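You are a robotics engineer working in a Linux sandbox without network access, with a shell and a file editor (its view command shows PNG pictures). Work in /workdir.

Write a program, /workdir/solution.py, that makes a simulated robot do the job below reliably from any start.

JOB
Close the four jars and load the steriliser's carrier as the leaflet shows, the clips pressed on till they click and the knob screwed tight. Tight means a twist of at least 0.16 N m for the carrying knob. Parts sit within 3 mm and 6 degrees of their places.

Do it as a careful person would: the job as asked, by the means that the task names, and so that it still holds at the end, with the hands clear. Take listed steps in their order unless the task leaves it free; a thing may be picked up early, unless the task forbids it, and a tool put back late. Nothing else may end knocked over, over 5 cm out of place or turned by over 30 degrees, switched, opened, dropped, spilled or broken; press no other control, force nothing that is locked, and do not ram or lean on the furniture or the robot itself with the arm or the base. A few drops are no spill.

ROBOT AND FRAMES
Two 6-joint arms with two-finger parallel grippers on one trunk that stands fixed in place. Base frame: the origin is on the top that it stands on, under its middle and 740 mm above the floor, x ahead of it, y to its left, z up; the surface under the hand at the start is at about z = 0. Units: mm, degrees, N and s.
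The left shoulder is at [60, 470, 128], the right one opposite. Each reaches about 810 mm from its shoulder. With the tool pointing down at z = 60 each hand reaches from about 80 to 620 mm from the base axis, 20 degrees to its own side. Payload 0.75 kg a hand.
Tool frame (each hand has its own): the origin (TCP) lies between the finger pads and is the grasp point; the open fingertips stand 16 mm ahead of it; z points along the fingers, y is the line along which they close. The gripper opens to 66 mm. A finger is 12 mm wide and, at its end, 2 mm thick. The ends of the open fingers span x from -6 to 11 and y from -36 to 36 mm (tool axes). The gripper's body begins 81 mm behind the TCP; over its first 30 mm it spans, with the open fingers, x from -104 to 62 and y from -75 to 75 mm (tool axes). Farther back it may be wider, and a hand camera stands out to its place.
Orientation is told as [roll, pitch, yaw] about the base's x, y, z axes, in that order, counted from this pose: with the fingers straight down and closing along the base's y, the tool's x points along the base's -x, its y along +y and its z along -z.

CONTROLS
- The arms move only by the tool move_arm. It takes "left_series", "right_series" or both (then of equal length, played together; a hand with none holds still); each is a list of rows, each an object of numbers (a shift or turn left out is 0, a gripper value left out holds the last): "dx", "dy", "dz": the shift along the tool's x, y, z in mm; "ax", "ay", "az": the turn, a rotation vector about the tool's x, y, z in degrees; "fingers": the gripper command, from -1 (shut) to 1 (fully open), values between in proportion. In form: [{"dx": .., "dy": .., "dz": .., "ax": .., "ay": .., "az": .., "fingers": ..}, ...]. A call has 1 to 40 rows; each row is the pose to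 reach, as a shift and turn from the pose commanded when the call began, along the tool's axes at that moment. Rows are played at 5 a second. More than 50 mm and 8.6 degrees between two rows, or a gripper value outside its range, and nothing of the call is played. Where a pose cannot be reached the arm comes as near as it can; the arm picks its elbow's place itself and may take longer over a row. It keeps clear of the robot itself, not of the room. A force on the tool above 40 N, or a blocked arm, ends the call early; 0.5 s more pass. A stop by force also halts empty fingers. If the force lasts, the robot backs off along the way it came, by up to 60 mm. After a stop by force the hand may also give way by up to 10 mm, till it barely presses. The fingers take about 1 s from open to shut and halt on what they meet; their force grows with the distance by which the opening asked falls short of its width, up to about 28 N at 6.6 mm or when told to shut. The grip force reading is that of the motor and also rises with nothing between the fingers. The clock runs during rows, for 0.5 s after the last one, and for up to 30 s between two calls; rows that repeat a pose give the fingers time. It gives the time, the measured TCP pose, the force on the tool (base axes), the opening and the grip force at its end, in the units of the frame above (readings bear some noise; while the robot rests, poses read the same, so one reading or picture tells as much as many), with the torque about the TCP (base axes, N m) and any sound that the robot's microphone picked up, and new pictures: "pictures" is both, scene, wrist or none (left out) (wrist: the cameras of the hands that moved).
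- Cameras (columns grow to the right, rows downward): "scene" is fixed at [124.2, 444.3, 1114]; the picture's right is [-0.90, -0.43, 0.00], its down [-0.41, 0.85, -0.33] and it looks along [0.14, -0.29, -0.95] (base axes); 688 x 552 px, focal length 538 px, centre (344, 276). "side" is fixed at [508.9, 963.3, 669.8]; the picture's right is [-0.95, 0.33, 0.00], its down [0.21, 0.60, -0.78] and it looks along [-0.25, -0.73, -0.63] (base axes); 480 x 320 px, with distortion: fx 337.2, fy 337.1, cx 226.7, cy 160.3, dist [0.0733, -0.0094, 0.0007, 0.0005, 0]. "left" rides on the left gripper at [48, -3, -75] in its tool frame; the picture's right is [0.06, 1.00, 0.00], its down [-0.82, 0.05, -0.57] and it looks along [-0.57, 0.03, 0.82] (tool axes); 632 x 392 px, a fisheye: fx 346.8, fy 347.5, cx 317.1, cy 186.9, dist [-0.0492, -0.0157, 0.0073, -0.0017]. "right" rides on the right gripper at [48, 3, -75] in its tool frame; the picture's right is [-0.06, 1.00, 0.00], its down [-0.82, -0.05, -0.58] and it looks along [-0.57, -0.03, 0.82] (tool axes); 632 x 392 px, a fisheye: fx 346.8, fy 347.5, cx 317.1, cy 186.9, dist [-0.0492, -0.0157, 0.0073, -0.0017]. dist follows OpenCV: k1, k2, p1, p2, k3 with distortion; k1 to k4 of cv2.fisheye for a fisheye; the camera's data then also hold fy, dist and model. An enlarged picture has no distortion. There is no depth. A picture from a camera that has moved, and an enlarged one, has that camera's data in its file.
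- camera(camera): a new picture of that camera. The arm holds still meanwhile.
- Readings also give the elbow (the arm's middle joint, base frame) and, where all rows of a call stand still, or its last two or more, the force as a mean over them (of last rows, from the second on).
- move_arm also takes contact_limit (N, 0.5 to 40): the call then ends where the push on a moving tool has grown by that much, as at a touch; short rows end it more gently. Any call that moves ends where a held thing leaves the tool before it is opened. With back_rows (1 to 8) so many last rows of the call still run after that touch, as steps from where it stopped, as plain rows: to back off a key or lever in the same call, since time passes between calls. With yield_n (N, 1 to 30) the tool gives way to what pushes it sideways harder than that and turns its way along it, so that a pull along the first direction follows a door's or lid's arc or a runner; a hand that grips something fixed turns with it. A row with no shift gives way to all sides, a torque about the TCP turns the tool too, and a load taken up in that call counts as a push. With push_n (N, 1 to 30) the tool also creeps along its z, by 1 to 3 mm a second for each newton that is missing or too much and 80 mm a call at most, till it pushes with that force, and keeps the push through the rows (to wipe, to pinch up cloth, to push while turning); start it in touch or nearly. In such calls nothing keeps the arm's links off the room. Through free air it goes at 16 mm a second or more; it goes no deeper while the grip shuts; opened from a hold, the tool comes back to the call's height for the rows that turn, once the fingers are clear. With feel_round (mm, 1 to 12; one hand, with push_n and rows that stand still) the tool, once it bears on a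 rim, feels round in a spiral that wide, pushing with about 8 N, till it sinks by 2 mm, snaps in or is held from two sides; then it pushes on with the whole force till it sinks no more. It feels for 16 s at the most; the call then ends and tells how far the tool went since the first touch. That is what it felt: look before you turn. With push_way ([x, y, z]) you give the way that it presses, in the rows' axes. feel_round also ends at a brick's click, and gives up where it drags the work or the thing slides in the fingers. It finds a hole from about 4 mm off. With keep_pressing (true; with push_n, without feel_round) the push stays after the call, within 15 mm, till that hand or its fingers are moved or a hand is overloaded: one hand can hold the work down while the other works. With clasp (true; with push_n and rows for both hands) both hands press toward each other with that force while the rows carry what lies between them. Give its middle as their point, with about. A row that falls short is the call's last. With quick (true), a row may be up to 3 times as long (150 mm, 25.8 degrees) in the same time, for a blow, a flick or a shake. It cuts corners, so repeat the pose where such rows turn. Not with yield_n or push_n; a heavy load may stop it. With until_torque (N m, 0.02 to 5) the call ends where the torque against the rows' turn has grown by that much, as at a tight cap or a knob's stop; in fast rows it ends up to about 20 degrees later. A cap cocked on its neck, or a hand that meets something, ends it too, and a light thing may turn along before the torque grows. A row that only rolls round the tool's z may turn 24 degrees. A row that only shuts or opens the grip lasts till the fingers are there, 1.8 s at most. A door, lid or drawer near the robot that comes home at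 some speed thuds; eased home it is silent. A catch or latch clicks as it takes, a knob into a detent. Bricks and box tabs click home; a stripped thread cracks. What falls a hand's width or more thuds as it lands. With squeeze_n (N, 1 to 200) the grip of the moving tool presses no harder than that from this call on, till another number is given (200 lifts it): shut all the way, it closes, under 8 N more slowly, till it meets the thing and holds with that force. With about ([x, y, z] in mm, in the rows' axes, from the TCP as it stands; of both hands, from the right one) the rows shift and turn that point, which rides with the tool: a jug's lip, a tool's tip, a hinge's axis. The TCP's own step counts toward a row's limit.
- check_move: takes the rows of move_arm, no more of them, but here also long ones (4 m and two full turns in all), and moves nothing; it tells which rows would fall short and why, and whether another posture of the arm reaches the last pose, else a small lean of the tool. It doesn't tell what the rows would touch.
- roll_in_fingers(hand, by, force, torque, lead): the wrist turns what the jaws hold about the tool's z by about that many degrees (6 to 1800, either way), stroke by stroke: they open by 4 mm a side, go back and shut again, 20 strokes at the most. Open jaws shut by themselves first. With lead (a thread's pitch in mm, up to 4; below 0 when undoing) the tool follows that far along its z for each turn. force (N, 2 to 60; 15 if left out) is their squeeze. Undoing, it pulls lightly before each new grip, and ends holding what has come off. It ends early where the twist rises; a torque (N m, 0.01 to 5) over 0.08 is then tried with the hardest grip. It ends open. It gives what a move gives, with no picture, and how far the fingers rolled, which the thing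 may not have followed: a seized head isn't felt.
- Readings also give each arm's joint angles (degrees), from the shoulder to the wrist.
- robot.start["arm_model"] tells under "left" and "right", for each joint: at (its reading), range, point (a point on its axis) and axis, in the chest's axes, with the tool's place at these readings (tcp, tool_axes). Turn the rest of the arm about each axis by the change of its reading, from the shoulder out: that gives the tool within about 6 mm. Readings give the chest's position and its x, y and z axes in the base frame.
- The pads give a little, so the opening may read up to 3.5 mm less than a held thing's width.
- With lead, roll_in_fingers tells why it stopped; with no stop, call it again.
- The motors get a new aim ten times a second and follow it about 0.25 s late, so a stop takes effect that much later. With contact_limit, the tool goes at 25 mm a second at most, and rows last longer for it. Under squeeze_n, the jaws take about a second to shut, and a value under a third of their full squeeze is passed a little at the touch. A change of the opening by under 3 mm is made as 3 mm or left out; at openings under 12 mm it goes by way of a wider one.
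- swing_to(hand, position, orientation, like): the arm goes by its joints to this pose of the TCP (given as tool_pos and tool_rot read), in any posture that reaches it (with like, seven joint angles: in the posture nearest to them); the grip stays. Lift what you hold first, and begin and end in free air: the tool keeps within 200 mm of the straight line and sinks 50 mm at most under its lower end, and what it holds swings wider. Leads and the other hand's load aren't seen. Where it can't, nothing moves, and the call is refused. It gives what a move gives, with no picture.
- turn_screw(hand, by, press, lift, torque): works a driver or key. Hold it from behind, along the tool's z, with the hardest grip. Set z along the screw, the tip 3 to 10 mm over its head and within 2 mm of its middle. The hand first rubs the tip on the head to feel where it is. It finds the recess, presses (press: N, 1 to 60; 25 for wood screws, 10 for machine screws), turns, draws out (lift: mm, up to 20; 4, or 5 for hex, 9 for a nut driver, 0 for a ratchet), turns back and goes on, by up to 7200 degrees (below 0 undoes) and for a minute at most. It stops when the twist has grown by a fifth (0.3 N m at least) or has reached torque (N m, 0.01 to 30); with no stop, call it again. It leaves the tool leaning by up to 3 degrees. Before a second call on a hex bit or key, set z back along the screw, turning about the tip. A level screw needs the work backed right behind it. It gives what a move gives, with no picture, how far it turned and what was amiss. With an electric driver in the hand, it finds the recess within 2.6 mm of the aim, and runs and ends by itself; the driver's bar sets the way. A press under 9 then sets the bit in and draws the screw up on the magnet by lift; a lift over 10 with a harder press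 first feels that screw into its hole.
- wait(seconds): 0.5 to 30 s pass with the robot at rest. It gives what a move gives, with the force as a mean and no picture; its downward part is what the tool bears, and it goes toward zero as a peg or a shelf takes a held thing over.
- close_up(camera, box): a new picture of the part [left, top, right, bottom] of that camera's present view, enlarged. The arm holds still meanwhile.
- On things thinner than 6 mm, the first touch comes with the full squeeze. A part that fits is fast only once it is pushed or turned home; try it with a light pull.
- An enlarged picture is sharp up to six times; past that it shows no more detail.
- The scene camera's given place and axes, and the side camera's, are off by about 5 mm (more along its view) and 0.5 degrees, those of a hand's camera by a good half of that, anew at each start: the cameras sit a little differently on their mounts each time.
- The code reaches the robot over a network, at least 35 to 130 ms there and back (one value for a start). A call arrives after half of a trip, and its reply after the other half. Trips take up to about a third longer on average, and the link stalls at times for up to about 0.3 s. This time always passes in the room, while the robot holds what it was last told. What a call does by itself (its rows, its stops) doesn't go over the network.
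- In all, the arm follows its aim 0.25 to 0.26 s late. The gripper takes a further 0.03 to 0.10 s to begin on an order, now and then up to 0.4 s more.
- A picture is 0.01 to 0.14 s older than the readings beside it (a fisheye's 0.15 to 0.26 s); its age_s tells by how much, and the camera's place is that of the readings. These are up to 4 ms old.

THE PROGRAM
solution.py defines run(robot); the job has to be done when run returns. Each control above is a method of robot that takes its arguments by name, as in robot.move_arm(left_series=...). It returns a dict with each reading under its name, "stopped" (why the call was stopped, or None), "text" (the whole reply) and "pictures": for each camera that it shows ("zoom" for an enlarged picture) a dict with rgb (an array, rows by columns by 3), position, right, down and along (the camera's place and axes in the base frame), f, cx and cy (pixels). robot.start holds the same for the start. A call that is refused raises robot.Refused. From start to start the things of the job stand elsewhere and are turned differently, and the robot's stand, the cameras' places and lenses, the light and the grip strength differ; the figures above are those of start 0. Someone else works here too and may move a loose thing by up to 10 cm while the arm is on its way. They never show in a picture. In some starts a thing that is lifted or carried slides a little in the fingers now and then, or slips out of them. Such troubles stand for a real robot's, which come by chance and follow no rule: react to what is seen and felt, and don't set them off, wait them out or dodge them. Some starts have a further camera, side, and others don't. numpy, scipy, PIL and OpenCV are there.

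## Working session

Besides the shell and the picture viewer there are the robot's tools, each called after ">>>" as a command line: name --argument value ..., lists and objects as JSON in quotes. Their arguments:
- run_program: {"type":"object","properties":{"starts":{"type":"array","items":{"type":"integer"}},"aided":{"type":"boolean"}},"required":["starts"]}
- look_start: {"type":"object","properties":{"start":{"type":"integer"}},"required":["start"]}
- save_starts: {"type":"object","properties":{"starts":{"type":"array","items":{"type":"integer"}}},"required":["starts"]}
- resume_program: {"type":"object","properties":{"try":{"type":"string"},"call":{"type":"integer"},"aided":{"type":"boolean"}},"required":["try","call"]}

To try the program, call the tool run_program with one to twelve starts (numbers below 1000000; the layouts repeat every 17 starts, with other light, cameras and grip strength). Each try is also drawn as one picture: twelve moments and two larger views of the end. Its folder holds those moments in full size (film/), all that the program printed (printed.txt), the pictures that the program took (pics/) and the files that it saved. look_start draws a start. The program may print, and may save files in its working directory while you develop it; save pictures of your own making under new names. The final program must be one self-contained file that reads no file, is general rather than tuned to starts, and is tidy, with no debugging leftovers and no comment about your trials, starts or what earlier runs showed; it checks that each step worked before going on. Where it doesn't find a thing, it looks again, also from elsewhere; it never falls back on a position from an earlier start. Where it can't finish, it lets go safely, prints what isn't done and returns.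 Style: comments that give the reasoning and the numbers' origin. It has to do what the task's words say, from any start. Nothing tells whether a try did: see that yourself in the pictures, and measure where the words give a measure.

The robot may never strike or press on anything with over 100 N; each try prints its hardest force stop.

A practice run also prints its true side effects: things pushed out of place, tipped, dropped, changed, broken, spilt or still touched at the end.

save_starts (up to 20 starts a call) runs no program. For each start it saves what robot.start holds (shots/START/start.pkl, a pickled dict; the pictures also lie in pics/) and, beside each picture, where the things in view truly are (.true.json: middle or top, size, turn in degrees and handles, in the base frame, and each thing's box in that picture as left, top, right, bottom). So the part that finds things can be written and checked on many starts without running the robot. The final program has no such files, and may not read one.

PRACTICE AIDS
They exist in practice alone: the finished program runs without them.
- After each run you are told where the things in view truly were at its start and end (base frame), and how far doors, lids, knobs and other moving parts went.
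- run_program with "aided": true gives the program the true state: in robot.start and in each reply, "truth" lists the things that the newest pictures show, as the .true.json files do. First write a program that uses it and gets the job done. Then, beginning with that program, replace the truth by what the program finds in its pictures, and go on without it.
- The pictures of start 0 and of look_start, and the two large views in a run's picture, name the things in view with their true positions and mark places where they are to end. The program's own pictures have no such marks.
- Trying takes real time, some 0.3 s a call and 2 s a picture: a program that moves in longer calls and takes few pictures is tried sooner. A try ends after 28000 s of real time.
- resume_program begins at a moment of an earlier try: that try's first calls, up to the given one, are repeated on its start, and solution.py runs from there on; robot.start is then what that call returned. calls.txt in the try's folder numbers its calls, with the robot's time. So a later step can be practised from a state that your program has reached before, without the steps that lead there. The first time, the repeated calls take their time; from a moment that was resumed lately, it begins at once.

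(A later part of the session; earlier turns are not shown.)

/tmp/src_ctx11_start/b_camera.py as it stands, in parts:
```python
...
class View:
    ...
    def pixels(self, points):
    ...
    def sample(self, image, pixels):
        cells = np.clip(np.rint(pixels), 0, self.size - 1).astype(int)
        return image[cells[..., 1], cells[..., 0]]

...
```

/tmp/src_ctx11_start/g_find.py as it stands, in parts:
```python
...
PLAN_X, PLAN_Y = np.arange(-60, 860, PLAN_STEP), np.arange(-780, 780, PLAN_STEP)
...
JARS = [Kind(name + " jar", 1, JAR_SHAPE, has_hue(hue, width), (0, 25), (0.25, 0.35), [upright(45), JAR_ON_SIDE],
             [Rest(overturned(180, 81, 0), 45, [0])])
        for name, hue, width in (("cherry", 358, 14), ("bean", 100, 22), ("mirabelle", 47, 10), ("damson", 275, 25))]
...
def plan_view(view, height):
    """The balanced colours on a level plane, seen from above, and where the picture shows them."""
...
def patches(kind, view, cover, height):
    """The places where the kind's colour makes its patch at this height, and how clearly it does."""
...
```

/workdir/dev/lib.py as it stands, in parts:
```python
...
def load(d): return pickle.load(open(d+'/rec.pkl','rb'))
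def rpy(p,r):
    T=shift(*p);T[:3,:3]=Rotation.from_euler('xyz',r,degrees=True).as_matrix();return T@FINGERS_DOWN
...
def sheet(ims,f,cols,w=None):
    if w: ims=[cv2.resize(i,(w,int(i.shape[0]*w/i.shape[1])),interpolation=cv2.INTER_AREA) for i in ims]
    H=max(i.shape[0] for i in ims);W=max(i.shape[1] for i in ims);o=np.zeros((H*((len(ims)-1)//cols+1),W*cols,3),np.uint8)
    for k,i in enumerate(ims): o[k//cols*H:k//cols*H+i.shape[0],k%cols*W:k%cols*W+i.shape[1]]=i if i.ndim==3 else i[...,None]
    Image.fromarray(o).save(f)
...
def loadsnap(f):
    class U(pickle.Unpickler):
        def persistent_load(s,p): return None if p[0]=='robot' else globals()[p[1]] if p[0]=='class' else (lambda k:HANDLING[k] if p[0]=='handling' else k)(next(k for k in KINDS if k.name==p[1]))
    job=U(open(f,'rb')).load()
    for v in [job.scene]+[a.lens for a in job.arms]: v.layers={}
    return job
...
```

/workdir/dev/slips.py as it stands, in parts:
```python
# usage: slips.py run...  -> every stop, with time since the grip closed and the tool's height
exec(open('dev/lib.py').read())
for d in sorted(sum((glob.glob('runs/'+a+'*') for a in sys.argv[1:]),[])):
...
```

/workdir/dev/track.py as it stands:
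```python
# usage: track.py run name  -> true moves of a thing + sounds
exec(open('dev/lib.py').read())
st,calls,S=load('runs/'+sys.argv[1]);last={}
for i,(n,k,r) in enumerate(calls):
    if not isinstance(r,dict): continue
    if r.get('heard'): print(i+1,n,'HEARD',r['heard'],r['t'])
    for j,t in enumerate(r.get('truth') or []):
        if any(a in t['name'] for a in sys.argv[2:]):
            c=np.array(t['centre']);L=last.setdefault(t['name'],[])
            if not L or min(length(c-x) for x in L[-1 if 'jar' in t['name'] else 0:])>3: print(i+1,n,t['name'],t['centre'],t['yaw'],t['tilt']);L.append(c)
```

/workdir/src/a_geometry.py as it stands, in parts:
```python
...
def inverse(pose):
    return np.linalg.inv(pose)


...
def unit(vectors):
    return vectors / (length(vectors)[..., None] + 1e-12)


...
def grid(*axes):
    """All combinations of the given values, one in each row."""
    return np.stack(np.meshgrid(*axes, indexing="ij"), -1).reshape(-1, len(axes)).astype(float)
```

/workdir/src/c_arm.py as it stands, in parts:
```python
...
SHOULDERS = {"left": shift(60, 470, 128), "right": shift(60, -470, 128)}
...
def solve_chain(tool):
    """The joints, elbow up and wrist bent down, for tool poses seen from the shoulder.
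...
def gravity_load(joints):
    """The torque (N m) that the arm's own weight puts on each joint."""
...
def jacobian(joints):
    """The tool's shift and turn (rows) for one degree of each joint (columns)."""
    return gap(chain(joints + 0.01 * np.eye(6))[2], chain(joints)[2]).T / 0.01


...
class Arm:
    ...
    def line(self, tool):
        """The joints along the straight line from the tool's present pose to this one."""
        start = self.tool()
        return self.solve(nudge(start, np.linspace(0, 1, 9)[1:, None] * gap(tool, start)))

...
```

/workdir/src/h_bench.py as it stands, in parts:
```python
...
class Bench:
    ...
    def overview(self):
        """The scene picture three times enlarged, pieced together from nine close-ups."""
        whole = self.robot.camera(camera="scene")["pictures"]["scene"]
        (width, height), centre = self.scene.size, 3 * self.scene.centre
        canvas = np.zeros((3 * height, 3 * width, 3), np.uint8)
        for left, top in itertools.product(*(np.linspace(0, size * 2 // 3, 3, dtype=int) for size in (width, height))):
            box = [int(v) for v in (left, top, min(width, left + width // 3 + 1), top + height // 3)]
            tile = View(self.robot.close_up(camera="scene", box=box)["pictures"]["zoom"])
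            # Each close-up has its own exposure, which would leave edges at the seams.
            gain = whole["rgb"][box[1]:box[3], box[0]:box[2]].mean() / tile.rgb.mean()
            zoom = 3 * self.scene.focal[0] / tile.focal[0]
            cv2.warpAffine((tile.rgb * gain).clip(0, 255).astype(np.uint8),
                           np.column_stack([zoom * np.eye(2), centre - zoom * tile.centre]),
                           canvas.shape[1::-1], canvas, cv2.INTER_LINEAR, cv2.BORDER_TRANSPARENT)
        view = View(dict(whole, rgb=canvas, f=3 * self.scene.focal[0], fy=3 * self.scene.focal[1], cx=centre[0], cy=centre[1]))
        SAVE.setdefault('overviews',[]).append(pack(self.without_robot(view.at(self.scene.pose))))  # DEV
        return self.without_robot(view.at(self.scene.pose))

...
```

```bash
cd /workdir; grep -nE "TROUBLE|plan|EXAMINE|found|truth|look_ar" runs/036_start121/out.txt | cut -c1-250 | sed -n 16,62p; python3 dev/track.py 036_start121 damson
```

```text
114:[123] plan [('left', 0, 0, [351.0, 1.0])] 1.13
138:[174]    truth mirabelle jar [348.0, -6.0, 53.0] -27.0 0 [12.0, 93.0]
140:[174]    truth mirabelle jar [348.0, -6.0, 53.0] -27.0 0 [12.0, 93.0]
141:[174] plan [('left', 4, 20, [444.0, 2.0])] 1.31
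158:[207]    truth cherry jar [441.0, -3.0, 53.0] -168.0 0 [12.0, 93.0]
160:[207]    truth cherry jar [441.0, -3.0, 53.0] -168.0 0 [12.0, 93.0]
161:[207] plan [('left', 5, 30, [353.0, -93.0])] 1.63
171:[225] TROUBLE the left arm was stopped: stopped in row 7 (left hand): the held thing left the tool; the commanded pose is now the measured one ['  File "solution.py", line 1390, in go_by_joints', '    ~~~~~~^^^^^^^^^^^^^^^^^^^^^^^^^^^^^^^^^^^^^^^
172:[227] TROUBLE the damson jar is not where it was ['  File "solution.py", line 2478, in recover', '    ~~~~~~~~~~~~~~~~~^^', '    raise Lost(load.thing)']
173:[228] look_around [244.28 209.66   0.  ] ['damson jar']
174:[230]   found damson jar []
175:[230]   found damson jar []
176:[236] EXAMINE damson jar [244.28 209.66 149.3 ] {0} [] score 0.12 [256.15 190.41  22.81 -94.48  46.82  96.51] 88.76131633264801
177:[236]    truth damson jar [219.0, 121.0, 27.0] -5.0 87 [-11.0, 65.0]
178:[236] EXAMINE damson jar [244.28 209.66 149.3 ] {0} [14, 30] score 0.12 [ 253.58  224.4    44.84 -122.51   -7.19   93.7 ] 101.62048049069575
179:[236]    truth damson jar [219.0, 121.0, 27.0] -5.0 87 [-11.0, 65.0]
180:[252]   found damson jar []
181:[252]   found damson jar []
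182:[255] look_around [120. 600.   0.] ['damson jar']
183:[257]   found damson jar []
184:[257]   found damson jar []
185:[262] look_around [ 120. -400.    0.] ['damson jar']
186:[264]   found damson jar []
187:[264]   found damson jar []
188:[269] look_around [120. 400.   0.] ['damson jar']
189:[271]   found damson jar []
190:[271]   found damson jar []
191:[276] look_around [ 120. -600.    0.] ['damson jar']
192:[278]   found damson jar []
193:[278]   found damson jar []
194:[282] look_around [120.   0.   0.] ['damson jar']
195:[284]   found damson jar []
196:[284]   found damson jar []
197:[289] look_around [ 540. -600.    0.] ['damson jar']
198:[291]   found damson jar []
199:[291]   found damson jar []
200:[292] look_around [ 540. -400.    0.] ['damson jar']
201:[294]   found damson jar []
202:[294]   found damson jar []
203:[295] look_around [ 540. -200.    0.] ['damson jar']
204:[297]   found damson jar []
205:[297]   found damson jar []
206:[301] look_around [540. 400.   0.] ['damson jar']
207:[303]   found damson jar []
208:[303]   found damson jar []
209:[304] look_around [540. 200.   0.] ['damson jar']
210:[306]   found damson jar []
1 swing_to damson jar [267.0, 240.0, 41.0] 66.0 0
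222 move_arm damson jar [266.0, 240.0, 63.0] 66.0 1
225 move_arm damson jar [219.0, 121.0, 27.0] -5.0 87
```

```bash
cd /workdir; cat > /tmp/a2.py <<'E'
exec(open('dev/lib.py').read())
st,calls,S=load('runs/036_start121')
def unpack(d):
    v=object.__new__(View);v.__dict__.update(d);v.rgb=cv2.imdecode(d['rgb'],1);v.layers={}
    v.hidden=np.unpackbits(d['hidden'])[:v.rgb.shape[0]*v.rgb.shape[1]].reshape(v.rgb.shape[:2])>0
    return v
v=unpack(S['overviews'][1]);v0=unpack(S['overviews'][0])
p=v.pixels([[219,121,27]])[0].astype(int);q=v0.pixels([[267,240,41]])[0].astype(int)
c=lambda v,p:v.rgb[p[1]-200:p[1]+200,p[0]-250:p[0]+250]
sheet([c(v,p),c(v0,q)],'/tmp/o.png',2)
job=loadsnap('runs/036_start121/s0227.snap')
K=JARS[3]
for h in (45,):
    col,sh,_=plan_view(v,h)
    for x,y in ((219,121),(200,121),(235,121)):
        i,j=np.searchsorted(PLAN_X,x),np.searchsorted(PLAN_Y,y)
        print(col[i-4:i+5:2,j-4:j+5:2].reshape(-1,3).mean(0),cv2.cvtColor(col[i-6:i+7:3,j-6:j+7:3],cv2.COLOR_RGB2HSV).reshape(-1,3).T[:2].round(2))
K.enough=(0.02,0.35)
print(patches(K,v,v,45),patches(K,v0,v0,45))
E
python3 /tmp/a2.py; ls runs/036_start121/pics | sed -n 1,200p | grep -E "^0?(22|23)[0-9]" | head
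```

```text
[107.43  96.1  107.42] [[300.87 303.32 289.48 284.75 276.28 282.74 290.48 292.8  292.79 292.11 291.   297.61 330.9  342.65 306.62 330.24 318.78 291.05 289.63 295.13 308.97 323.51 295.86 304.06 322.95]
 [  0.09   0.1    0.13   0.19   0.1    0.2    0.14   0.13   0.16   0.13   0.17   0.12   0.06   0.06   0.08   0.1    0.1    0.14   0.16   0.12   0.11   0.09   0.15   0.12   0.1 ]]
[103.83 106.56 115.14] [[200.83 198.77 198.71 198.22 198.73 188.44 196.2  198.44 198.26 198.43 270.14 237.8  194.95 197.79 188.21 300.48 293.99 281.25 276.92 196.62 280.91 291.71 294.55 293.91 290.16]
 [  0.15   0.16   0.15   0.16   0.16   0.13   0.14   0.14   0.15   0.15   0.2    0.1    0.11   0.12   0.13   0.12   0.13   0.1    0.15   0.06   0.19   0.09   0.12   0.14   0.14]]
[87.87 80.34 88.  ] [[319.7  317.43 286.33 293.59 297.27 320.51 311.77 295.12 298.56 316.38 307.33 336.52 329.23 331.23 308.46 176.58 273.64 276.73 297.97 297.38 189.45 181.83 172.37 191.03 173.22]
 [  0.11   0.1    0.17   0.14   0.11   0.11   0.1    0.15   0.13   0.1    0.08   0.07   0.08   0.09   0.12   0.06   0.19   0.1    0.04   0.14   0.12   0.1    0.09   0.08   0.07]]
[(np.float64(224.0), np.float64(130.0), np.float32(0.03245702))] [(np.float64(270.0), np.float64(248.0), np.float32(0.40332785))]
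221_zoom.json
221_zoom.png
225_zoom.json
225_zoom.png
229_zoom.json
229_zoom.png
```

View /tmp/o.png

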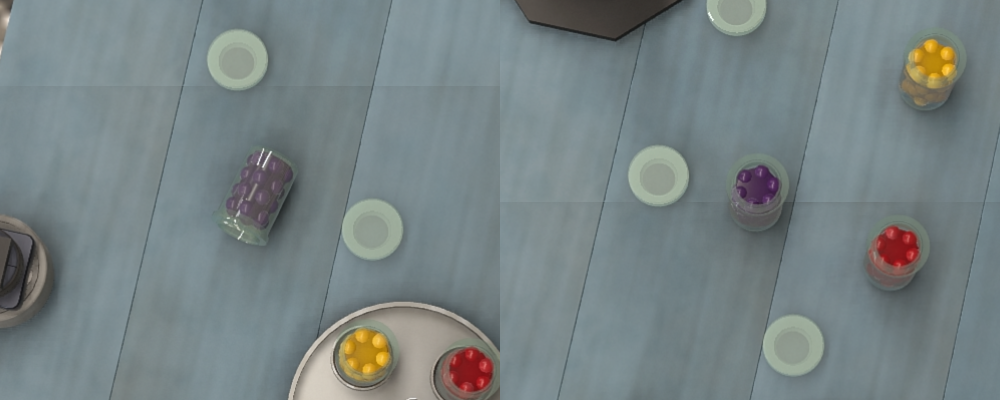

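```bash
cd /workdir; cat >> dev/lib.py <<'E'
def unpack(d):
    v=object.__new__(View);v.__dict__.update(d);v.rgb=cv2.imdecode(d['rgb'],1);v.layers={}
    v.hidden=np.unpackbits(d['hidden'])[:v.rgb.shape[0]*v.rgb.shape[1]].reshape(v.rgb.shape[:2])>0
    return v
E
cat > /tmp/a3.py <<'E'
exec(open('dev/lib.py').read())
ims=[]
for run in sorted(glob.glob('runs/03[3-6]_*')):
    st,calls,S=load(run)
    if 'overviews' not in S or not st.get('truth'): continue
    v=unpack(S['overviews'][0]);col,sh,_=plan_view(v,0)
    m=sh&(np.abs(PLAN_X-330)<280)[:,None]&(np.abs(PLAN_Y)<580)
    raw=cv2.remap(v.colours,_.astype(np.float32),None,1);gain=np.median(col[m]/raw[m].clip(1),0)
    out=[]
    for t in st['truth']:
        if t['name'].endswith(' jar'):
            c=np.array(t['centre'],float);d=unit((v.eye-c)*[1,1,0]);sl=unit(v.eye-c)[2]
            if t['tilt']>45: P=c+grid(range(-10,11,2),range(-10,11,2),[20])
            elif sl<0.95: P=(c*[1,1,0]+22*d)+grid(range(-4,5,2),range(-4,5,2),range(10,30,2))
            else: continue
            rgb=(v.sample(v.colours,v.pixels(P))*gain).astype(np.float32)
            hsv=cv2.cvtColor(rgb.mean(0)[None,None],cv2.COLOR_RGB2HSV)[0,0]
            out.append((t['name'][:4],t['tilt'],hsv.round(2).tolist()))
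    print(run[5:],[(a,b,[round(x,2) for x in c]) for a,b,c in out])
E
python3 /tmp/a3.py
```

```text
033_start103 [('cher', 0, [6.09, 0.28, 104.82]), ('bean', 0, [104.98, 0.16, 91.24]), ('mira', 0, [45.61, 0.43, 155.86]), ('dams', 0, [283.82, 0.05, 86.15])]
033_start107 [('cher', 89, [30.25, 0.15, 65.04]), ('bean', 0, [140.11, 0.17, 112.78]), ('mira', 0, [96.92, 0.08, 120.07]), ('dams', 0, [205.29, 0.09, 106.82])]
033_start109 [('bean', 0, [187.66, 0.1, 105.15]), ('mira', 0, [188.78, 0.1, 113.46])]
033_start114 [('cher', 0, [332.42, 0.02, 102.47]), ('mira', 0, [188.95, 0.13, 107.14])]
034_start121 [('mira', 0, [145.85, 0.07, 112.96])]
034_start123 [('cher', 0, [190.21, 0.15, 93.67]), ('bean', 0, [175.98, 0.11, 94.24]), ('mira', 0, [174.23, 0.1, 89.99])]
034_start127 [('cher', 0, [10.57, 0.3, 98.25]), ('mira', 0, [37.92, 0.37, 115.94])]
035_start107 [('cher', 89, [29.95, 0.15, 65.42]), ('bean', 0, [140.12, 0.17, 112.79]), ('mira', 0, [96.79, 0.08, 120.06]), ('dams', 0, [205.37, 0.09, 106.82])]
035_start109 [('bean', 0, [187.63, 0.1, 105.12]), ('mira', 0, [188.69, 0.1, 113.43])]
035_start121 [('mira', 0, [145.96, 0.07, 112.96])]
035_start123 [('cher', 0, [190.2, 0.15, 93.67]), ('bean', 0, [175.97, 0.11, 94.23]), ('mira', 0, [174.21, 0.1, 89.99])]
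036_start109 [('bean', 0, [187.59, 0.1, 105.13]), ('mira', 0, [188.71, 0.1, 113.43])]
036_start121 [('mira', 0, [145.17, 0.07, 112.94])]
036_start123 [('cher', 0, [190.46, 0.15, 93.76]), ('bean', 0, [176.0, 0.11, 94.27]), ('mira', 0, [174.76, 0.1, 90.03])]
036_start204 [('cher', 0, [193.26, 0.14, 124.28]), ('bean', 0, [192.98, 0.14, 132.23]), ('mira', 0, [194.58, 0.13, 130.2]), ('dams', 0, [195.57, 0.14, 118.36])]
036_start205 [('cher', 0, [200.88, 0.09, 106.93]), ('bean', 0, [167.68, 0.14, 107.8]), ('mira', 0, [27.12, 0.13, 86.63]), ('dams', 0, [194.9, 0.15, 109.19])]
036_start207 [('cher', 0, [166.13, 0.03, 85.69]), ('mira', 0, [97.11, 0.07, 94.65]), ('dams', 0, [201.68, 0.12, 98.69])]
```

```bash
cd /workdir; ls -t dev | head -30; cat dev/scores.py | head -30; grep -l "det.pkl" dev/*.py; ls runs | awk -F_ '{print $1}' | uniq -c | tr '\n' ' '
```

```text
lib.py
rec.py
cur.py
slips.py
scores.py
x_wall.py
track.py
k2.py
p3.py
r24.py
k1.py
p5.py
p4.py
sub.py
det.pkl
e18.py
e17.py
e16.py
p2.py
e15.py
e14.py
e13.py
e11.py
l1.py
e12.py
q6.py
q5.py
e10.py
e9.py
e8.py
import re,sys,glob,collections,numpy as np
H=collections.defaultdict(list)
for f in sum([glob.glob('runs/%s*/out.txt'%a) for a in sys.argv[1:]],[]):
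    for l in open(f):
        m=re.match(r'\[\d+\] in hand (?:\w+ )?(\w+) \[.*?\] score ([\d.]+) ([\d.]+)',l)
        if m: H['hand',m[1]].append(max(float(m[2]),float(m[3])))
        m=re.match(r'\[\d+\] measure (?:\w+ )?(\w+) moved .* score ([\d.]+)',l)
        if m: H['meas',m[1]].append(float(m[2]))
for k in sorted(H):
    v=np.sort(H[k]);print(k,len(v),'median',np.median(v),'low',' '.join('%d'%(100*x) for x in v[:22]))
dev/p1.py
dev/p3.py
dev/p4.py
dev/v8.py
      1 002       2 003       1 004       1 005       2 006       1 007      10 013       8 014       2 015       2 016       1 017       1 018       1 019       1 020       1 021       1 022       1 023       1 024       1 025       1 026       1 027       1 028       1 029       3 030       1 031       1 032       4 033       3 034       4 035       6 036 
```

```bash
cd /workdir; grep -nE "TROUBLE|plan|lift" runs/036_start123/out.txt | cut -c1-200 | sed -n 1,30p; cat > /tmp/a1.py <<'E'
exec(open('dev/lib.py').read())
st,calls,S=load('runs/'+sys.argv[1]);side=sys.argv[2];name=sys.argv[3]
for i in range(int(sys.argv[4])-1,int(sys.argv[5])):
    n,k,r=calls[i]
    if not isinstance(r,dict) or side+'_tool_pos' not in r: print(i+1,n,r if not isinstance(r,dict) else '');continue
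    rows=k.get(side+'_series')
    j=[t for t in r.get('truth') or [] if name in t['name']]
    print(i+1,n,len(rows) if rows else '',r[side+'_tool_pos'],r[side+'_tool_rot'],np.array(r[side+'_joint angles'])[[0,1,3,4,5,6]],r[side+'_wrist_force'],r[side+'_grip_width'],r['stopped'] and r['stopped'][:18],r.get('heard') or '',j and j[0]['centre'])
    if rows and len(sys.argv)>6: print('     ',np.array([[x[a] for a in ('dx','dy','dz','ax','ay','az')] for x in rows])[:int(sys.argv[6])].round(1).tolist())
E
cp /tmp/a1.py dev/calls.py
```

```text
93:[88] plan [('left', 0, 0, [331.0, 158.0])] 1.07
101:[107] TROUBLE the left arm was stopped: stopped in row 4 (left hand): the held thing left the tool; the commanded pose is now the measured one ['  File "solution.py", line 2054, in lift', '    ~~~
102:[109] TROUBLE the mirabelle jar is not where it was ['  File "solution.py", line 2478, in recover', '    ~~~~~~~~~~~~~~~~~^^', '    raise Lost(load.thing)']
109:[118] plan [('left', 1, 10, [424.0, 148.0])] 1.12
116:[131]   lift [-0.13  0.06 -1.52]
130:[152] plan [('left', 0, 0, [413.0, 54.0])] 1.1
137:[165]   lift [-1.25  0.66 -0.42]
150:[185] plan [('left', 11, 60, [110.0, 200.0]), ('left', 0, 0, [320.0, 65.0])] 4.31
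157:[199]   lift [ -2.18   2.19 -23.98]
158:[200]   lift [ -0.4    0.69 -18.25]
159:[201] TROUBLE the left arm was stopped: stopped in row 3 (left hand): the force on the tool passed its limit at 40 N (the readings are from after the stop); the commanded pose is now the measured 
160:[204] TROUBLE the left arm was stopped: stopped in row 2 (left hand): the force on the tool passed its limit at 40 N (the readings are from after the stop); the commanded pose is now the measured 
161:[210] plan [('left', 16, 47, [150.0, 200.0]), ('left', 9, 45, [110.0, 200.0]), ('left', 0, 0, [331.0, 158.0])] 5.46
164:[217] TROUBLE the mirabelle jar is not where it was ['  File "solution.py", line 2005, in look_at', '           ~~~~~~~~~~~~^^^^^^^^^^^^^^^^^^^^^^^^^^^^^', '    raise Lost(thing)']
169:[226] plan [('left', 0, 0, [331.0, 158.0])] 1.07
176:[239]   lift [ 0.46 -0.5  -0.76]
189:[258] plan [('left', 11, 60, [110.0, 200.0]), ('left', 0, 0, [320.0, 65.0])] 4.31
197:[274]   lift [ -1.83   1.81 -22.03]
198:[275]   lift [ -0.38  -0.7  -13.21]
199:[276]   lift [ -0.94   0.95 -16.62]
200:[277] TROUBLE the left arm was stopped: stopped in row 3 (left hand): the force on the tool passed its limit at 40 N (the readings are from after the stop); the commanded pose is now the measured 
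201:[284] plan [('left', 11, 60, [110.0, 200.0]), ('left', 0, 0, [320.0, 65.0])] 4.52
210:[301]   lift [  0.14   0.12 -15.68]
211:[302] TROUBLE the left arm was stopped: stopped in row 3 (left hand): the force on the tool passed its limit at 40 N (the readings are from after the stop); the commanded pose is now the measured 
212:[308] plan [('right', 11, 60, [110.0, 160.0]), ('left', 0, 0, [320.0, 65.0])] 4.61
220:[328]   lift [-1.21 -1.92 -7.26]
221:[329]   lift [ 0.18 -1.01 -1.06]
223:[332] TROUBLE the right arm was stopped: stopped in row 6 (right hand): the force on the tool passed its limit at 40 N (the readings are from after the stop); the commanded pose is now the measure
224:[338] plan [('right', 11, 60, [110.0, 160.0]), ('left', 0, 0, [320.0, 65.0])] 4.76
232:[353]   lift [-1.15 -0.14 -8.22]
```

```bash
cd /workdir; python3 dev/calls.py 036_start123 left damson 196 204 6 | cut -c1-330;  python3 dev/calls.py 036_start123 right damson 327 334 8 | cut -c1-400; python3 - <<'E'
import pickle
st,calls,S=pickle.load(open('/workdir/runs/036_start123/rec.pkl','rb'))
print(calls[200][2]['text'][:900])
E
```

```text
196 swing_to  [628.3, -8.3, 54.6] [-1.6, -60.9, -25.5] [ 43.9  58.   48.4 -47.   19.8  54.4] [-9.9, 11.2, 3.7] 65.8 None  [642.0, -10.0, 41.0]
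197 swing_to  [634.8, -11.3, 51.2] [-1.6, -60.6, -25.2] [ 43.8  60.7  43.5 -42.8  21.8  50. ] [-10.3, 11.2, 3.4] 65.8 None  [642.0, -10.0, 41.0]
198 move_arm 3 [636.4, -11.1, 50.9] [-1.7, -60.8, -24.9] [ 43.8  61.1  42.9 -43.   21.9  50.2] [2.1, -2.9, 1.9] 50.1 None  [643.0, -9.0, 41.0]
      [[0.0, 0.0, 0.0, 0.0, 0.0, -0.0], [0.0, 0.0, 0.0, 0.0, 0.0, -0.0], [0.0, 0.0, 0.0, 0.0, 0.0, -0.0]]
199 move_arm 4 [634.7, -9.1, 51.4] [-0.9, -59.0, -25.1] [ 43.8  60.7  42.4 -39.4  24.1  46.6] [10.6, -11.9, -15.7] 50.1 None  [641.0, -7.0, 41.0]
      [[-35.8, -1.7, -16.7, 0.3, -2.5, -1.0], [-42.7, -1.6, -20.9, 0.3, -2.5, -1.0], [-49.6, -1.6, -25.1, 0.2, -2.5, -1.0], [-49.6, -1.6, -25.1, 0.2, -2.5, -1.0]]
200 move_arm 4 [636.4, -10.4, 57.0] [-1.4, -59.7, -25.0] [ 43.7  60.7  41.9 -39.   23.7  46.1] [19.5, -21.3, -18.4] 50.1 None  [643.0, -8.0, 47.0]
      [[6.5, 1.4, 2.7, -0.2, 0.5, -0.0], [-5.2, 0.5, -1.3, 0.1, -0.6, -0.2], [-12.5, 0.2, -4.5, 0.3, -1.3, -0.2], [-12.5, 0.2, -4.5, 0.3, -1.3, -0.2]]
201 move_arm 3 [636.3, -8.8, 56.7] [-0.7, -59.4, -25.3] [ 43.7  60.6  41.9 -39.   24.2  45.9] [0.1, 1.6, -0.4] 50.1 stopped in row 3 (  [643.0, -7.0, 47.0]
      [[15.8, 0.7, 4.5, -0.4, 1.6, 0.5], [7.8, 0.3, 0.5, -0.3, 1.0, 0.5], [7.8, 0.3, 0.5, -0.3, 1.0, 0.5]]
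202 swing_to  [636.6, -7.9, 56.5] [-0.8, -59.3, -25.0] [ 43.7  60.6  41.9 -39.2  24.5  46.3] [0.3, -1.8, -4.5] 50.1 None  [643.0, -6.0, 46.0]
203 move_arm 3 [636.6, -8.0, 56.9] [-0.9, -59.4, -24.9] [ 43.7  60.6  41.9 -39.2  24.5  46.3] [0.9, -1.1, -5.5] 50.1 None  [643.0, -6.0, 47.0]
      [[0.0, 0.0, -0.0, 0.0, 0.0, -0.0], [0.0, 0.0, -0.0, 0.0, 0.0, -0.0], [0.0, 0.0, -0.0, 0.0, 0.0, -0.0]]
204 move_arm 2 [635.5, -7.6, 53.6] [-0.8, -59.2, -25.1] [ 43.7  60.5  42.7 -39.8  24.   46.9] [0.3, -0.8, -0.3] 50.1 stopped in row 2 (  [642.0, -5.0, 44.0]
      [[-29.4, -2.3, -15.9, 0.8, -2.4, -0.4], [-29.4, -2.3, -15.9, 0.8, -2.4, -0.4]]
327 move_arm 3 [635.8, -7.6, 52.1] [4.1, -60.0, 14.5] [ 44.5  59.4  45.7 -53.1  27.6  65.3] [-12.5, -13.2, 4.7] 50.3 None  [641.0, -10.0, 41.0]
      [[0.0, 0.0, 0.0, 0.0, -0.0, 0.0], [0.0, 0.0, 0.0, 0.0, -0.0, 0.0], [0.0, 0.0, 0.0, 0.0, -0.0, 0.0]]
328 move_arm 4 [634.8, -9.6, 69.0] [3.4, -59.6, 14.9] [ 44.5  57.7  45.5 -49.7  29.2  61.4] [1.9, 2.6, -8.5] 50.3 None  [640.0, -12.0, 58.0]
      [[-32.7, 3.2, -15.9, -0.7, -1.8, 0.8], [-39.6, 3.2, -20.1, -0.7, -1.8, 0.8], [-46.5, 3.3, -24.3, -0.7, -1.8, 0.8], [-46.5, 3.3, -24.3, -0.7, -1.8, 0.8]]
329 move_arm 2 [636.2, -8.8, 75.2] [3.8, -59.8, 14.5] [ 44.5  57.6  44.5 -48.7  29.8  60.3] [3.5, 1.6, -7.9] 50.3 None  [641.0, -11.0, 64.0]
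      [[-3.6, 0.6, -1.4, -0.1, -0.3, 0.1], [-3.6, 0.6, -1.4, -0.1, -0.3, 0.1]]
330 wait  [636.3, -8.6, 76.0] [3.8, -59.9, 14.4] [ 44.5  57.6  44.5 -48.7  29.8  60.3] [3.3, 2.0, -7.2] 50.3 None  [641.0, -11.0, 65.0]
331 close_up 
332 move_arm 16 [613.6, 3.3, 102.3] [-1.4, -56.7, 19.3] [ 47.   55.3  41.9 -42.   37.7  51.7] [-5.3, -6.3, -0.1] 50.3 stopped in row 6 (  [618.0, 1.0, 90.0]
      [[-3.8, 2.2, -3.7, 0.2, 0.0, -0.0], [-15.5, 5.8, -12.8, 0.3, -0.2, -0.1], [-35.9, 12.3, -30.3, 0.2, -0.5, -0.3], [-55.5, 18.5, -48.8, 0.0, -0.7, -0.5], [-74.1, 24.6, -68.2, -0.3, -0.8, -0.7], [-91.6, 30.5, -88.5, -0.8, -0.8, -0.9], [-108.2, 36.1, -109.6, -1.5, -0.6, -1.3], [-123.7, 41.5, -131.4, -2.3, -0.4, -1.6]]
333 swing_to  [614.9, 0.6, 101.7] [-1.9, -56.4, 19.4] [ 46.8  55.3  41.9 -42.   38.1  51.6] [-9.0, -10.6, -3.8] 50.3 None  [619.0, -2.0, 90.0]
334 move_arm 3 [614.4, 2.3, 101.8] [-1.2, -56.7, 19.0] [ 46.9  55.3  41.9 -42.1  37.6  51.9] [7.2, 8.7, -0.7] 50.3 None  [619.0, 0.0, 90.0]
      [[-0.0, -0.0, 0.0, 0.0, 0.0, 0.0], [-0.0, -0.0, 0.0, 0.0, 0.0, 0.0], [-0.0, -0.0, 0.0, 0.0, 0.0, 0.0]]
t: 335.4
left_tool_pos: [636.3, -8.8, 56.7]
left_tool_rot: [-0.7, -59.4, -25.3]
left_wrist_force: [0.1, 1.6, -0.4]
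left_wrist_torque: [-0.2, -0.01, -0.13]
left_grip_width: 50.1
left_finger_force: 32.6
left_joint angles: [43.7, 60.6, 0.0, 41.9, -39.0, 24.2, 45.9]
left_elbow: [269.9, 268.8, 223.0]
right_tool_pos: [58.3, -640.9, 277.3]
right_tool_rot: [0.0, -0.2, -90.0]
right_wrist_force: [1.0, 0.3, -0.4]
right_wrist_torque: [-0.02, -0.02, -0.02]
right_grip_width: 66.0
right_finger_force: 0.1
right_joint angles: [-90.5, -34.7, 0.0, 111.5, 0.0, 103.1, -0.6]
right_elbow: [61.0, -348.1, 409.2]
left joints allow a turn about the tool's z of: [220.0, -130.0]
chest position: [0.0, -0.0, 128.0]
chest axes: [[1.0, 0.0, 0.0], [0.0, 1.0, 0.0], [0.0, 0.0, 1.0]]
stops so far: 1, the hardest at 40 N
stopped in row 3 (left hand): the force on the tool passed its limit at 40 N (the readings are from after
```

```bash
cd /workdir; cat > /tmp/a4.py <<'E'
exec(open('dev/lib.py').read())
out={}
for run in sorted(glob.glob('runs/03[3-6]_*')):
    st,calls,S=load(run)
    for side in('left','right'):
        prev=None;rows=[]
        for i,(n,k,r) in enumerate(calls):
            if not isinstance(r,dict) or side+'_tool_pos' not in r: continue
            q=solve_chain(inverse(SHOULDERS[side])@rpy(r[side+'_tool_pos'],r[side+'_tool_rot']))
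            if prev is not None and (k.get(side+'_series') or k.get('hand')==side) and not r['stopped'] and np.abs(q-prev).max()>0.2:
                J=jacobian(q);w=np.r_[np.array(r[side+'_wrist_force'])*np.degrees(1e-3),r[side+'_wrist_torque']]
                rows.append([*gravity_load(q)[1:3],*(J.T@w)[1:3],*(q-prev)[1:3],r[side+'_grip_width'],r[side+'_finger_force'],i+1])
            prev=q
        out[run[5:],side]=np.array(rows)
pickle.dump(out,open('/tmp/tq.pkl','wb'))
W=400;ims=[]
for (run,side),a in out.items():
    if len(a)<20 or run[:3]<'035': continue
    im=np.full((260,W,3),255,np.uint8)
    for g in range(0,17,2): cv2.line(im,(int(g*24),0),(int(g*24),260),(220,220,220))
    for t in range(-6,14,2): cv2.line(im,(0,int(180-t*12)),(W,int(180-t*12)),(220,220,220) if t else (0,0,0))
    for g,_,t,_,d,_,w,f,i in a: cv2.circle(im,(int(g*24),int(180-t*12)),2,(255,0,0) if f>15 and w>48 else (0,0,255) if d<0 else (0,170,0),-1)
    cv2.putText(im,run+side,(5,15),0,.5,(0,0,0));ims.append(im)
sheet(ims,'/tmp/o.png',4)
E
python3 /tmp/a4.py
```

```text
(no output)
```

View /tmp/o.png

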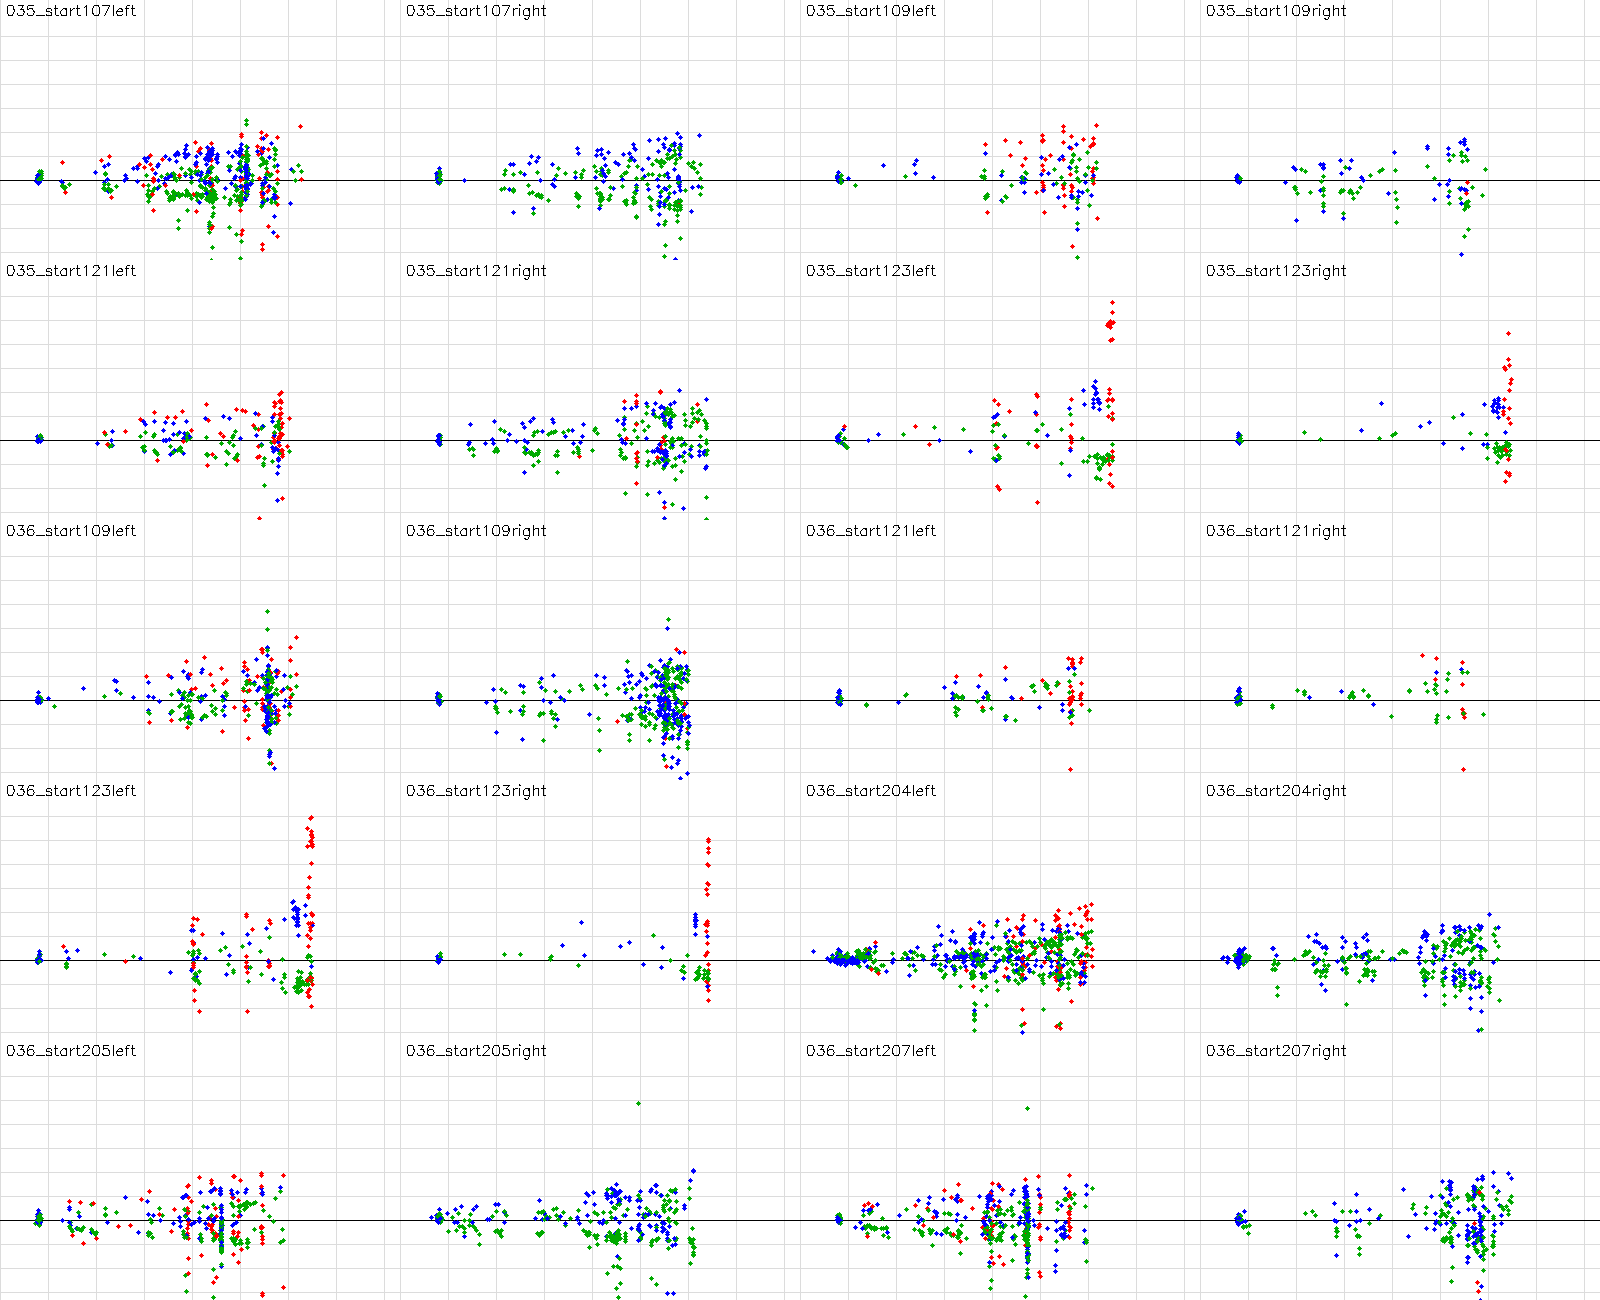

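```bash
cd /workdir
grep -nE "TROUBLE|plan|EXAMINE|found|PLACED|WIDE" runs/036_start204/out.txt | cut -c1-230 | sed -n 14,100p | grep -v "in hand.*WIDE $" | tail -62
```

```text
355:[575] plan [('left', 0, 0, [434.0, 110.0])] 1.07
373:[608] PLACED lid [0.15 0.39 0.71] 0.2882994582413829 0.05235729452208091 t 934.9
375:[608] plan [('left', 0, 0, [340.0, 112.0])] 1.07
394:[642] PLACED lid [ 0.2  -0.36  0.49] 0.5360955491755561 0.06099046591253116 t 973.5
396:[642] plan [('left', 2, 10, [338.0, 20.0])] 1.13
415:[677] PLACED lid [ 1.07 -0.24  0.68] -0.06837108582444174 0.1995161534465178 t 1014.1
417:[677] plan [('left', 1, 10, [430.0, 19.0])] 1.32
436:[713] PLACED lid [0.41 0.48 1.53] -0.054614146825855414 1.3097584258653117 t 1058.9
438:[713] plan [('right', 22, 0, [390.0, -434.0]), ('right', 4, 45, [337.0, 18.0])] 3.65
446:[733] in hand clip [ 0.03 -0.69 -0.35  5.15 -0.18 -0.87] score 0.66 0.73 seen 0.66 open 10.9 slide [-0.04  0.42 -1.58  5.02 -0.24 -0.37] WIDE !
447:[736] in hand clip [ 0.12 -0.04  3.69  0.13 -0.02  0.06] score 0.64 0.73 seen 0.66 open 10.9 slide [ 0.07  0.38  2.13  5.15 -0.26 -0.31] WIDE !
451:[743] plan [('right', 4, 45, [337.0, 18.0])] 2.46
478:[790] PLACED clip [ 0. -0.  0.] 0.0 0.0 t 1175.9
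480:[790] plan [('right', 7, 60, [430.0, -240.0]), ('right', 9, 15, [430.0, 18.0])] 3.76
494:[819] plan [('right', 9, 15, [430.0, 18.0])] 1.29
525:[871] PLACED clip [-0.  0.  0.] 0.0 0.0 t 1285.0
527:[871] TROUBLE the clip cannot be brought to its place from where it seems to be ['                      ~~~~^^^^^^^^^^^^^^^^^^^^^^^^^^^^^^^^^^^^^^^^^^^^^^^^^^^^^^^^', '                           ^^^^^^^^^^^^^^^^^^^^^^^^^^^^^^^
529:[878]   found clip ['[568.   5.   7.] 0.36/0.74']
530:[884] EXAMINE clip [567.87   5.35   6.99] {0} [] score 0.62 [558.89  -2.54   6.73  85.04 -33.77 -34.08] 89.70853403685886
532:[884] EXAMINE clip [567.87   5.35   6.99] {0} [14, 30] score 0.62 [558.89  -2.54   6.73  85.04 -33.77 -34.08] 89.70853403685886
534:[884] TROUBLE the clip cannot be brought to its place from where it seems to be ['                      ~~~~^^^^^^^^^^^^^^^^^^^^^^^^^^^^^^^^^^^^^^^^^^^^^^^^^^^^^^^^', '                           ^^^^^^^^^^^^^^^^^^^^^^^^^^^^^^^
536:[887]   found clip ['[568.   5.   7.] 0.37/0.75']
537:[893] EXAMINE clip [567.93   5.24   6.99] {0} [] score 0.62 [559.06  -2.6    6.28  84.98 -33.85 -34.09] 89.68833659698096
539:[893] EXAMINE clip [567.93   5.24   6.99] {0} [14, 30] score 0.62 [559.03  -2.58   6.32  84.97 -33.85 -34.1 ] 89.66853980362193
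541:[893] TROUBLE the clip cannot be brought to its place from where it seems to be ['                      ~~~~^^^^^^^^^^^^^^^^^^^^^^^^^^^^^^^^^^^^^^^^^^^^^^^^^^^^^^^^', '                           ^^^^^^^^^^^^^^^^^^^^^^^^^^^^^^^
543:[896]   found clip ['[568.   5.   7.] 0.36/0.77']
544:[902] EXAMINE clip [567.91   5.47   7.  ] {0} [] score 0.62 [559.07  -2.27   6.4   85.18 -33.79 -34.09] 89.84096918630344
546:[902] EXAMINE clip [567.91   5.47   7.  ] {0} [14, 30] score 0.62 [559.16  -2.35   6.28  85.   -33.79 -34.09] 89.67978656769418
548:[902] TROUBLE the clip cannot be brought to its place from where it seems to be ['                      ~~~~^^^^^^^^^^^^^^^^^^^^^^^^^^^^^^^^^^^^^^^^^^^^^^^^^^^^^^^^', '                           ^^^^^^^^^^^^^^^^^^^^^^^^^^^^^^^
550:[905]   found clip ['[568.   5.   7.] 0.38/0.73']
551:[905]   found clip ['[568.   5.   7.] 0.38/0.73', '[462. 101.   7.] 0.48/0.49', '[264.  -7.   7.] 0.27/0.50', '[432. -33.  17.] 0.25/0.47']
552:[911] EXAMINE clip [461.81 101.     7.  ] {0, np.float64(103.83451458907456), np.float64(89.96080442474285), np.float64(26.0), np.float64(92.83548361358659)} [] score 0.26 [441.31 128.58  14.66   2.21 124.85 125.41] 89.7104308
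554:[911] EXAMINE clip [461.81 101.     7.  ] {0, np.float64(103.83451458907456), np.float64(89.96080442474285), np.float64(26.0), np.float64(92.83548361358659)} [14, 30] score 0.30 [ 490.47  107.87   35.07  -96.95 -125.23  -48.16
556:[927]   found clip ['[ 660. -214.    7.] 0.38/0.80', '[567.   6.   7.] 0.37/0.77']
557:[927]   found clip ['[ 660. -214.    7.] 0.38/0.80', '[567.   6.   7.] 0.37/0.77', '[369.  21.  17.] 0.59/0.63', '[466.  22.   7.] 0.63/0.51', '[337. 123.   7.] 0.30/0.52', '[434. 103.   7.] 0.21/0.48', '[476. 132.   7.] 0.29/
558:[935] EXAMINE clip [368.91  20.7   16.89] {0, np.float64(103.87129627644333), np.float64(89.60976159923821), np.float64(26.0), np.float64(92.60798907604378)} [] score 0.26 [ 355.79   42.42  115.94  -88.38 -156.8     0.06] 179.
560:[935] EXAMINE clip [368.91  20.7   16.89] {0, np.float64(103.87129627644333), np.float64(89.60976159923821), np.float64(26.0), np.float64(92.60798907604378)} [14, 30] score 0.26 [ 355.79   42.42  115.94  -88.38 -156.8     0.06
563:[942]   found clip []
564:[942]   found clip []
566:[948]   found clip []
567:[948]   found clip []
569:[954]   found clip ['[-12. 133.   7.] 0.25/0.54']
570:[964] EXAMINE clip [-12.09 133.5    7.  ] {0} [] score 0.21 [-35.81 142.76   9.59 126.89 127.44  -1.  ] 179.34550660848802
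572:[964] EXAMINE clip [-12.09 133.5    7.  ] {0} [14, 30] score 0.21 [-35.81 142.76   9.59 126.89 127.44  -1.  ] 179.34550660848802
574:[964]   found clip ['[-12. 133.   7.] 0.25/0.54']
576:[968]   found clip []
577:[968]   found clip []
579:[975]   found clip []
580:[975]   found clip []
582:[978]   found clip []
583:[978]   found clip []
585:[984]   found clip []
586:[984]   found clip ['[366. 159.  17.] 0.23/0.57', '[339. 113.   7.] 0.23/0.44']
587:[990] EXAMINE clip [365.73 158.75  16.9 ] {0, np.float64(26.0)} [] score 0.29 [344.22 127.84   5.81 178.55   0.11   1.21] 178.3566844429917
589:[990] EXAMINE clip [365.73 158.75  16.9 ] {0, np.float64(26.0)} [14, 30] score 0.30 [ 341.61  160.72   27.67 -168.13  -60.28   22.22] 165.81646514275363
591:[996] EXAMINE clip [339.39 113.23   7.  ] {0, np.float64(90.50711723161879), np.float64(103.6177588032467), np.float64(26.0), np.float64(92.86858546247647)} [] score 0.24 [336.02 137.91  37.53   6.57 179.27  -0.79] 179.2117973
593:[996] EXAMINE clip [339.39 113.23   7.  ] {0, np.float64(90.50711723161879), np.float64(103.6177588032467), np.float64(26.0), np.float64(92.86858546247647)} [14, 30] score 0.25 [369.51 102.25  16.69  80.28 145.85  -7.67] 165.6
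596:[999]   found clip []
597:[999]   found clip []
599:[1002]   found clip []
600:[1002]   found clip ['[436. 118.   7.] 0.22/0.51', '[308.  20.   7.] 0.32/0.46', '[322. 134.   7.] 0.45/0.41']
601:[1008] EXAMINE clip [436.12 117.88   7.  ] {0, np.float64(103.83451458907456), np.float64(89.96080442474285), np.float64(26.0), np.float64(92.83548361358659)} [] score 0.32 [427.8  126.19  11.18 169.13  60.99  -1.72] 178.88681
```

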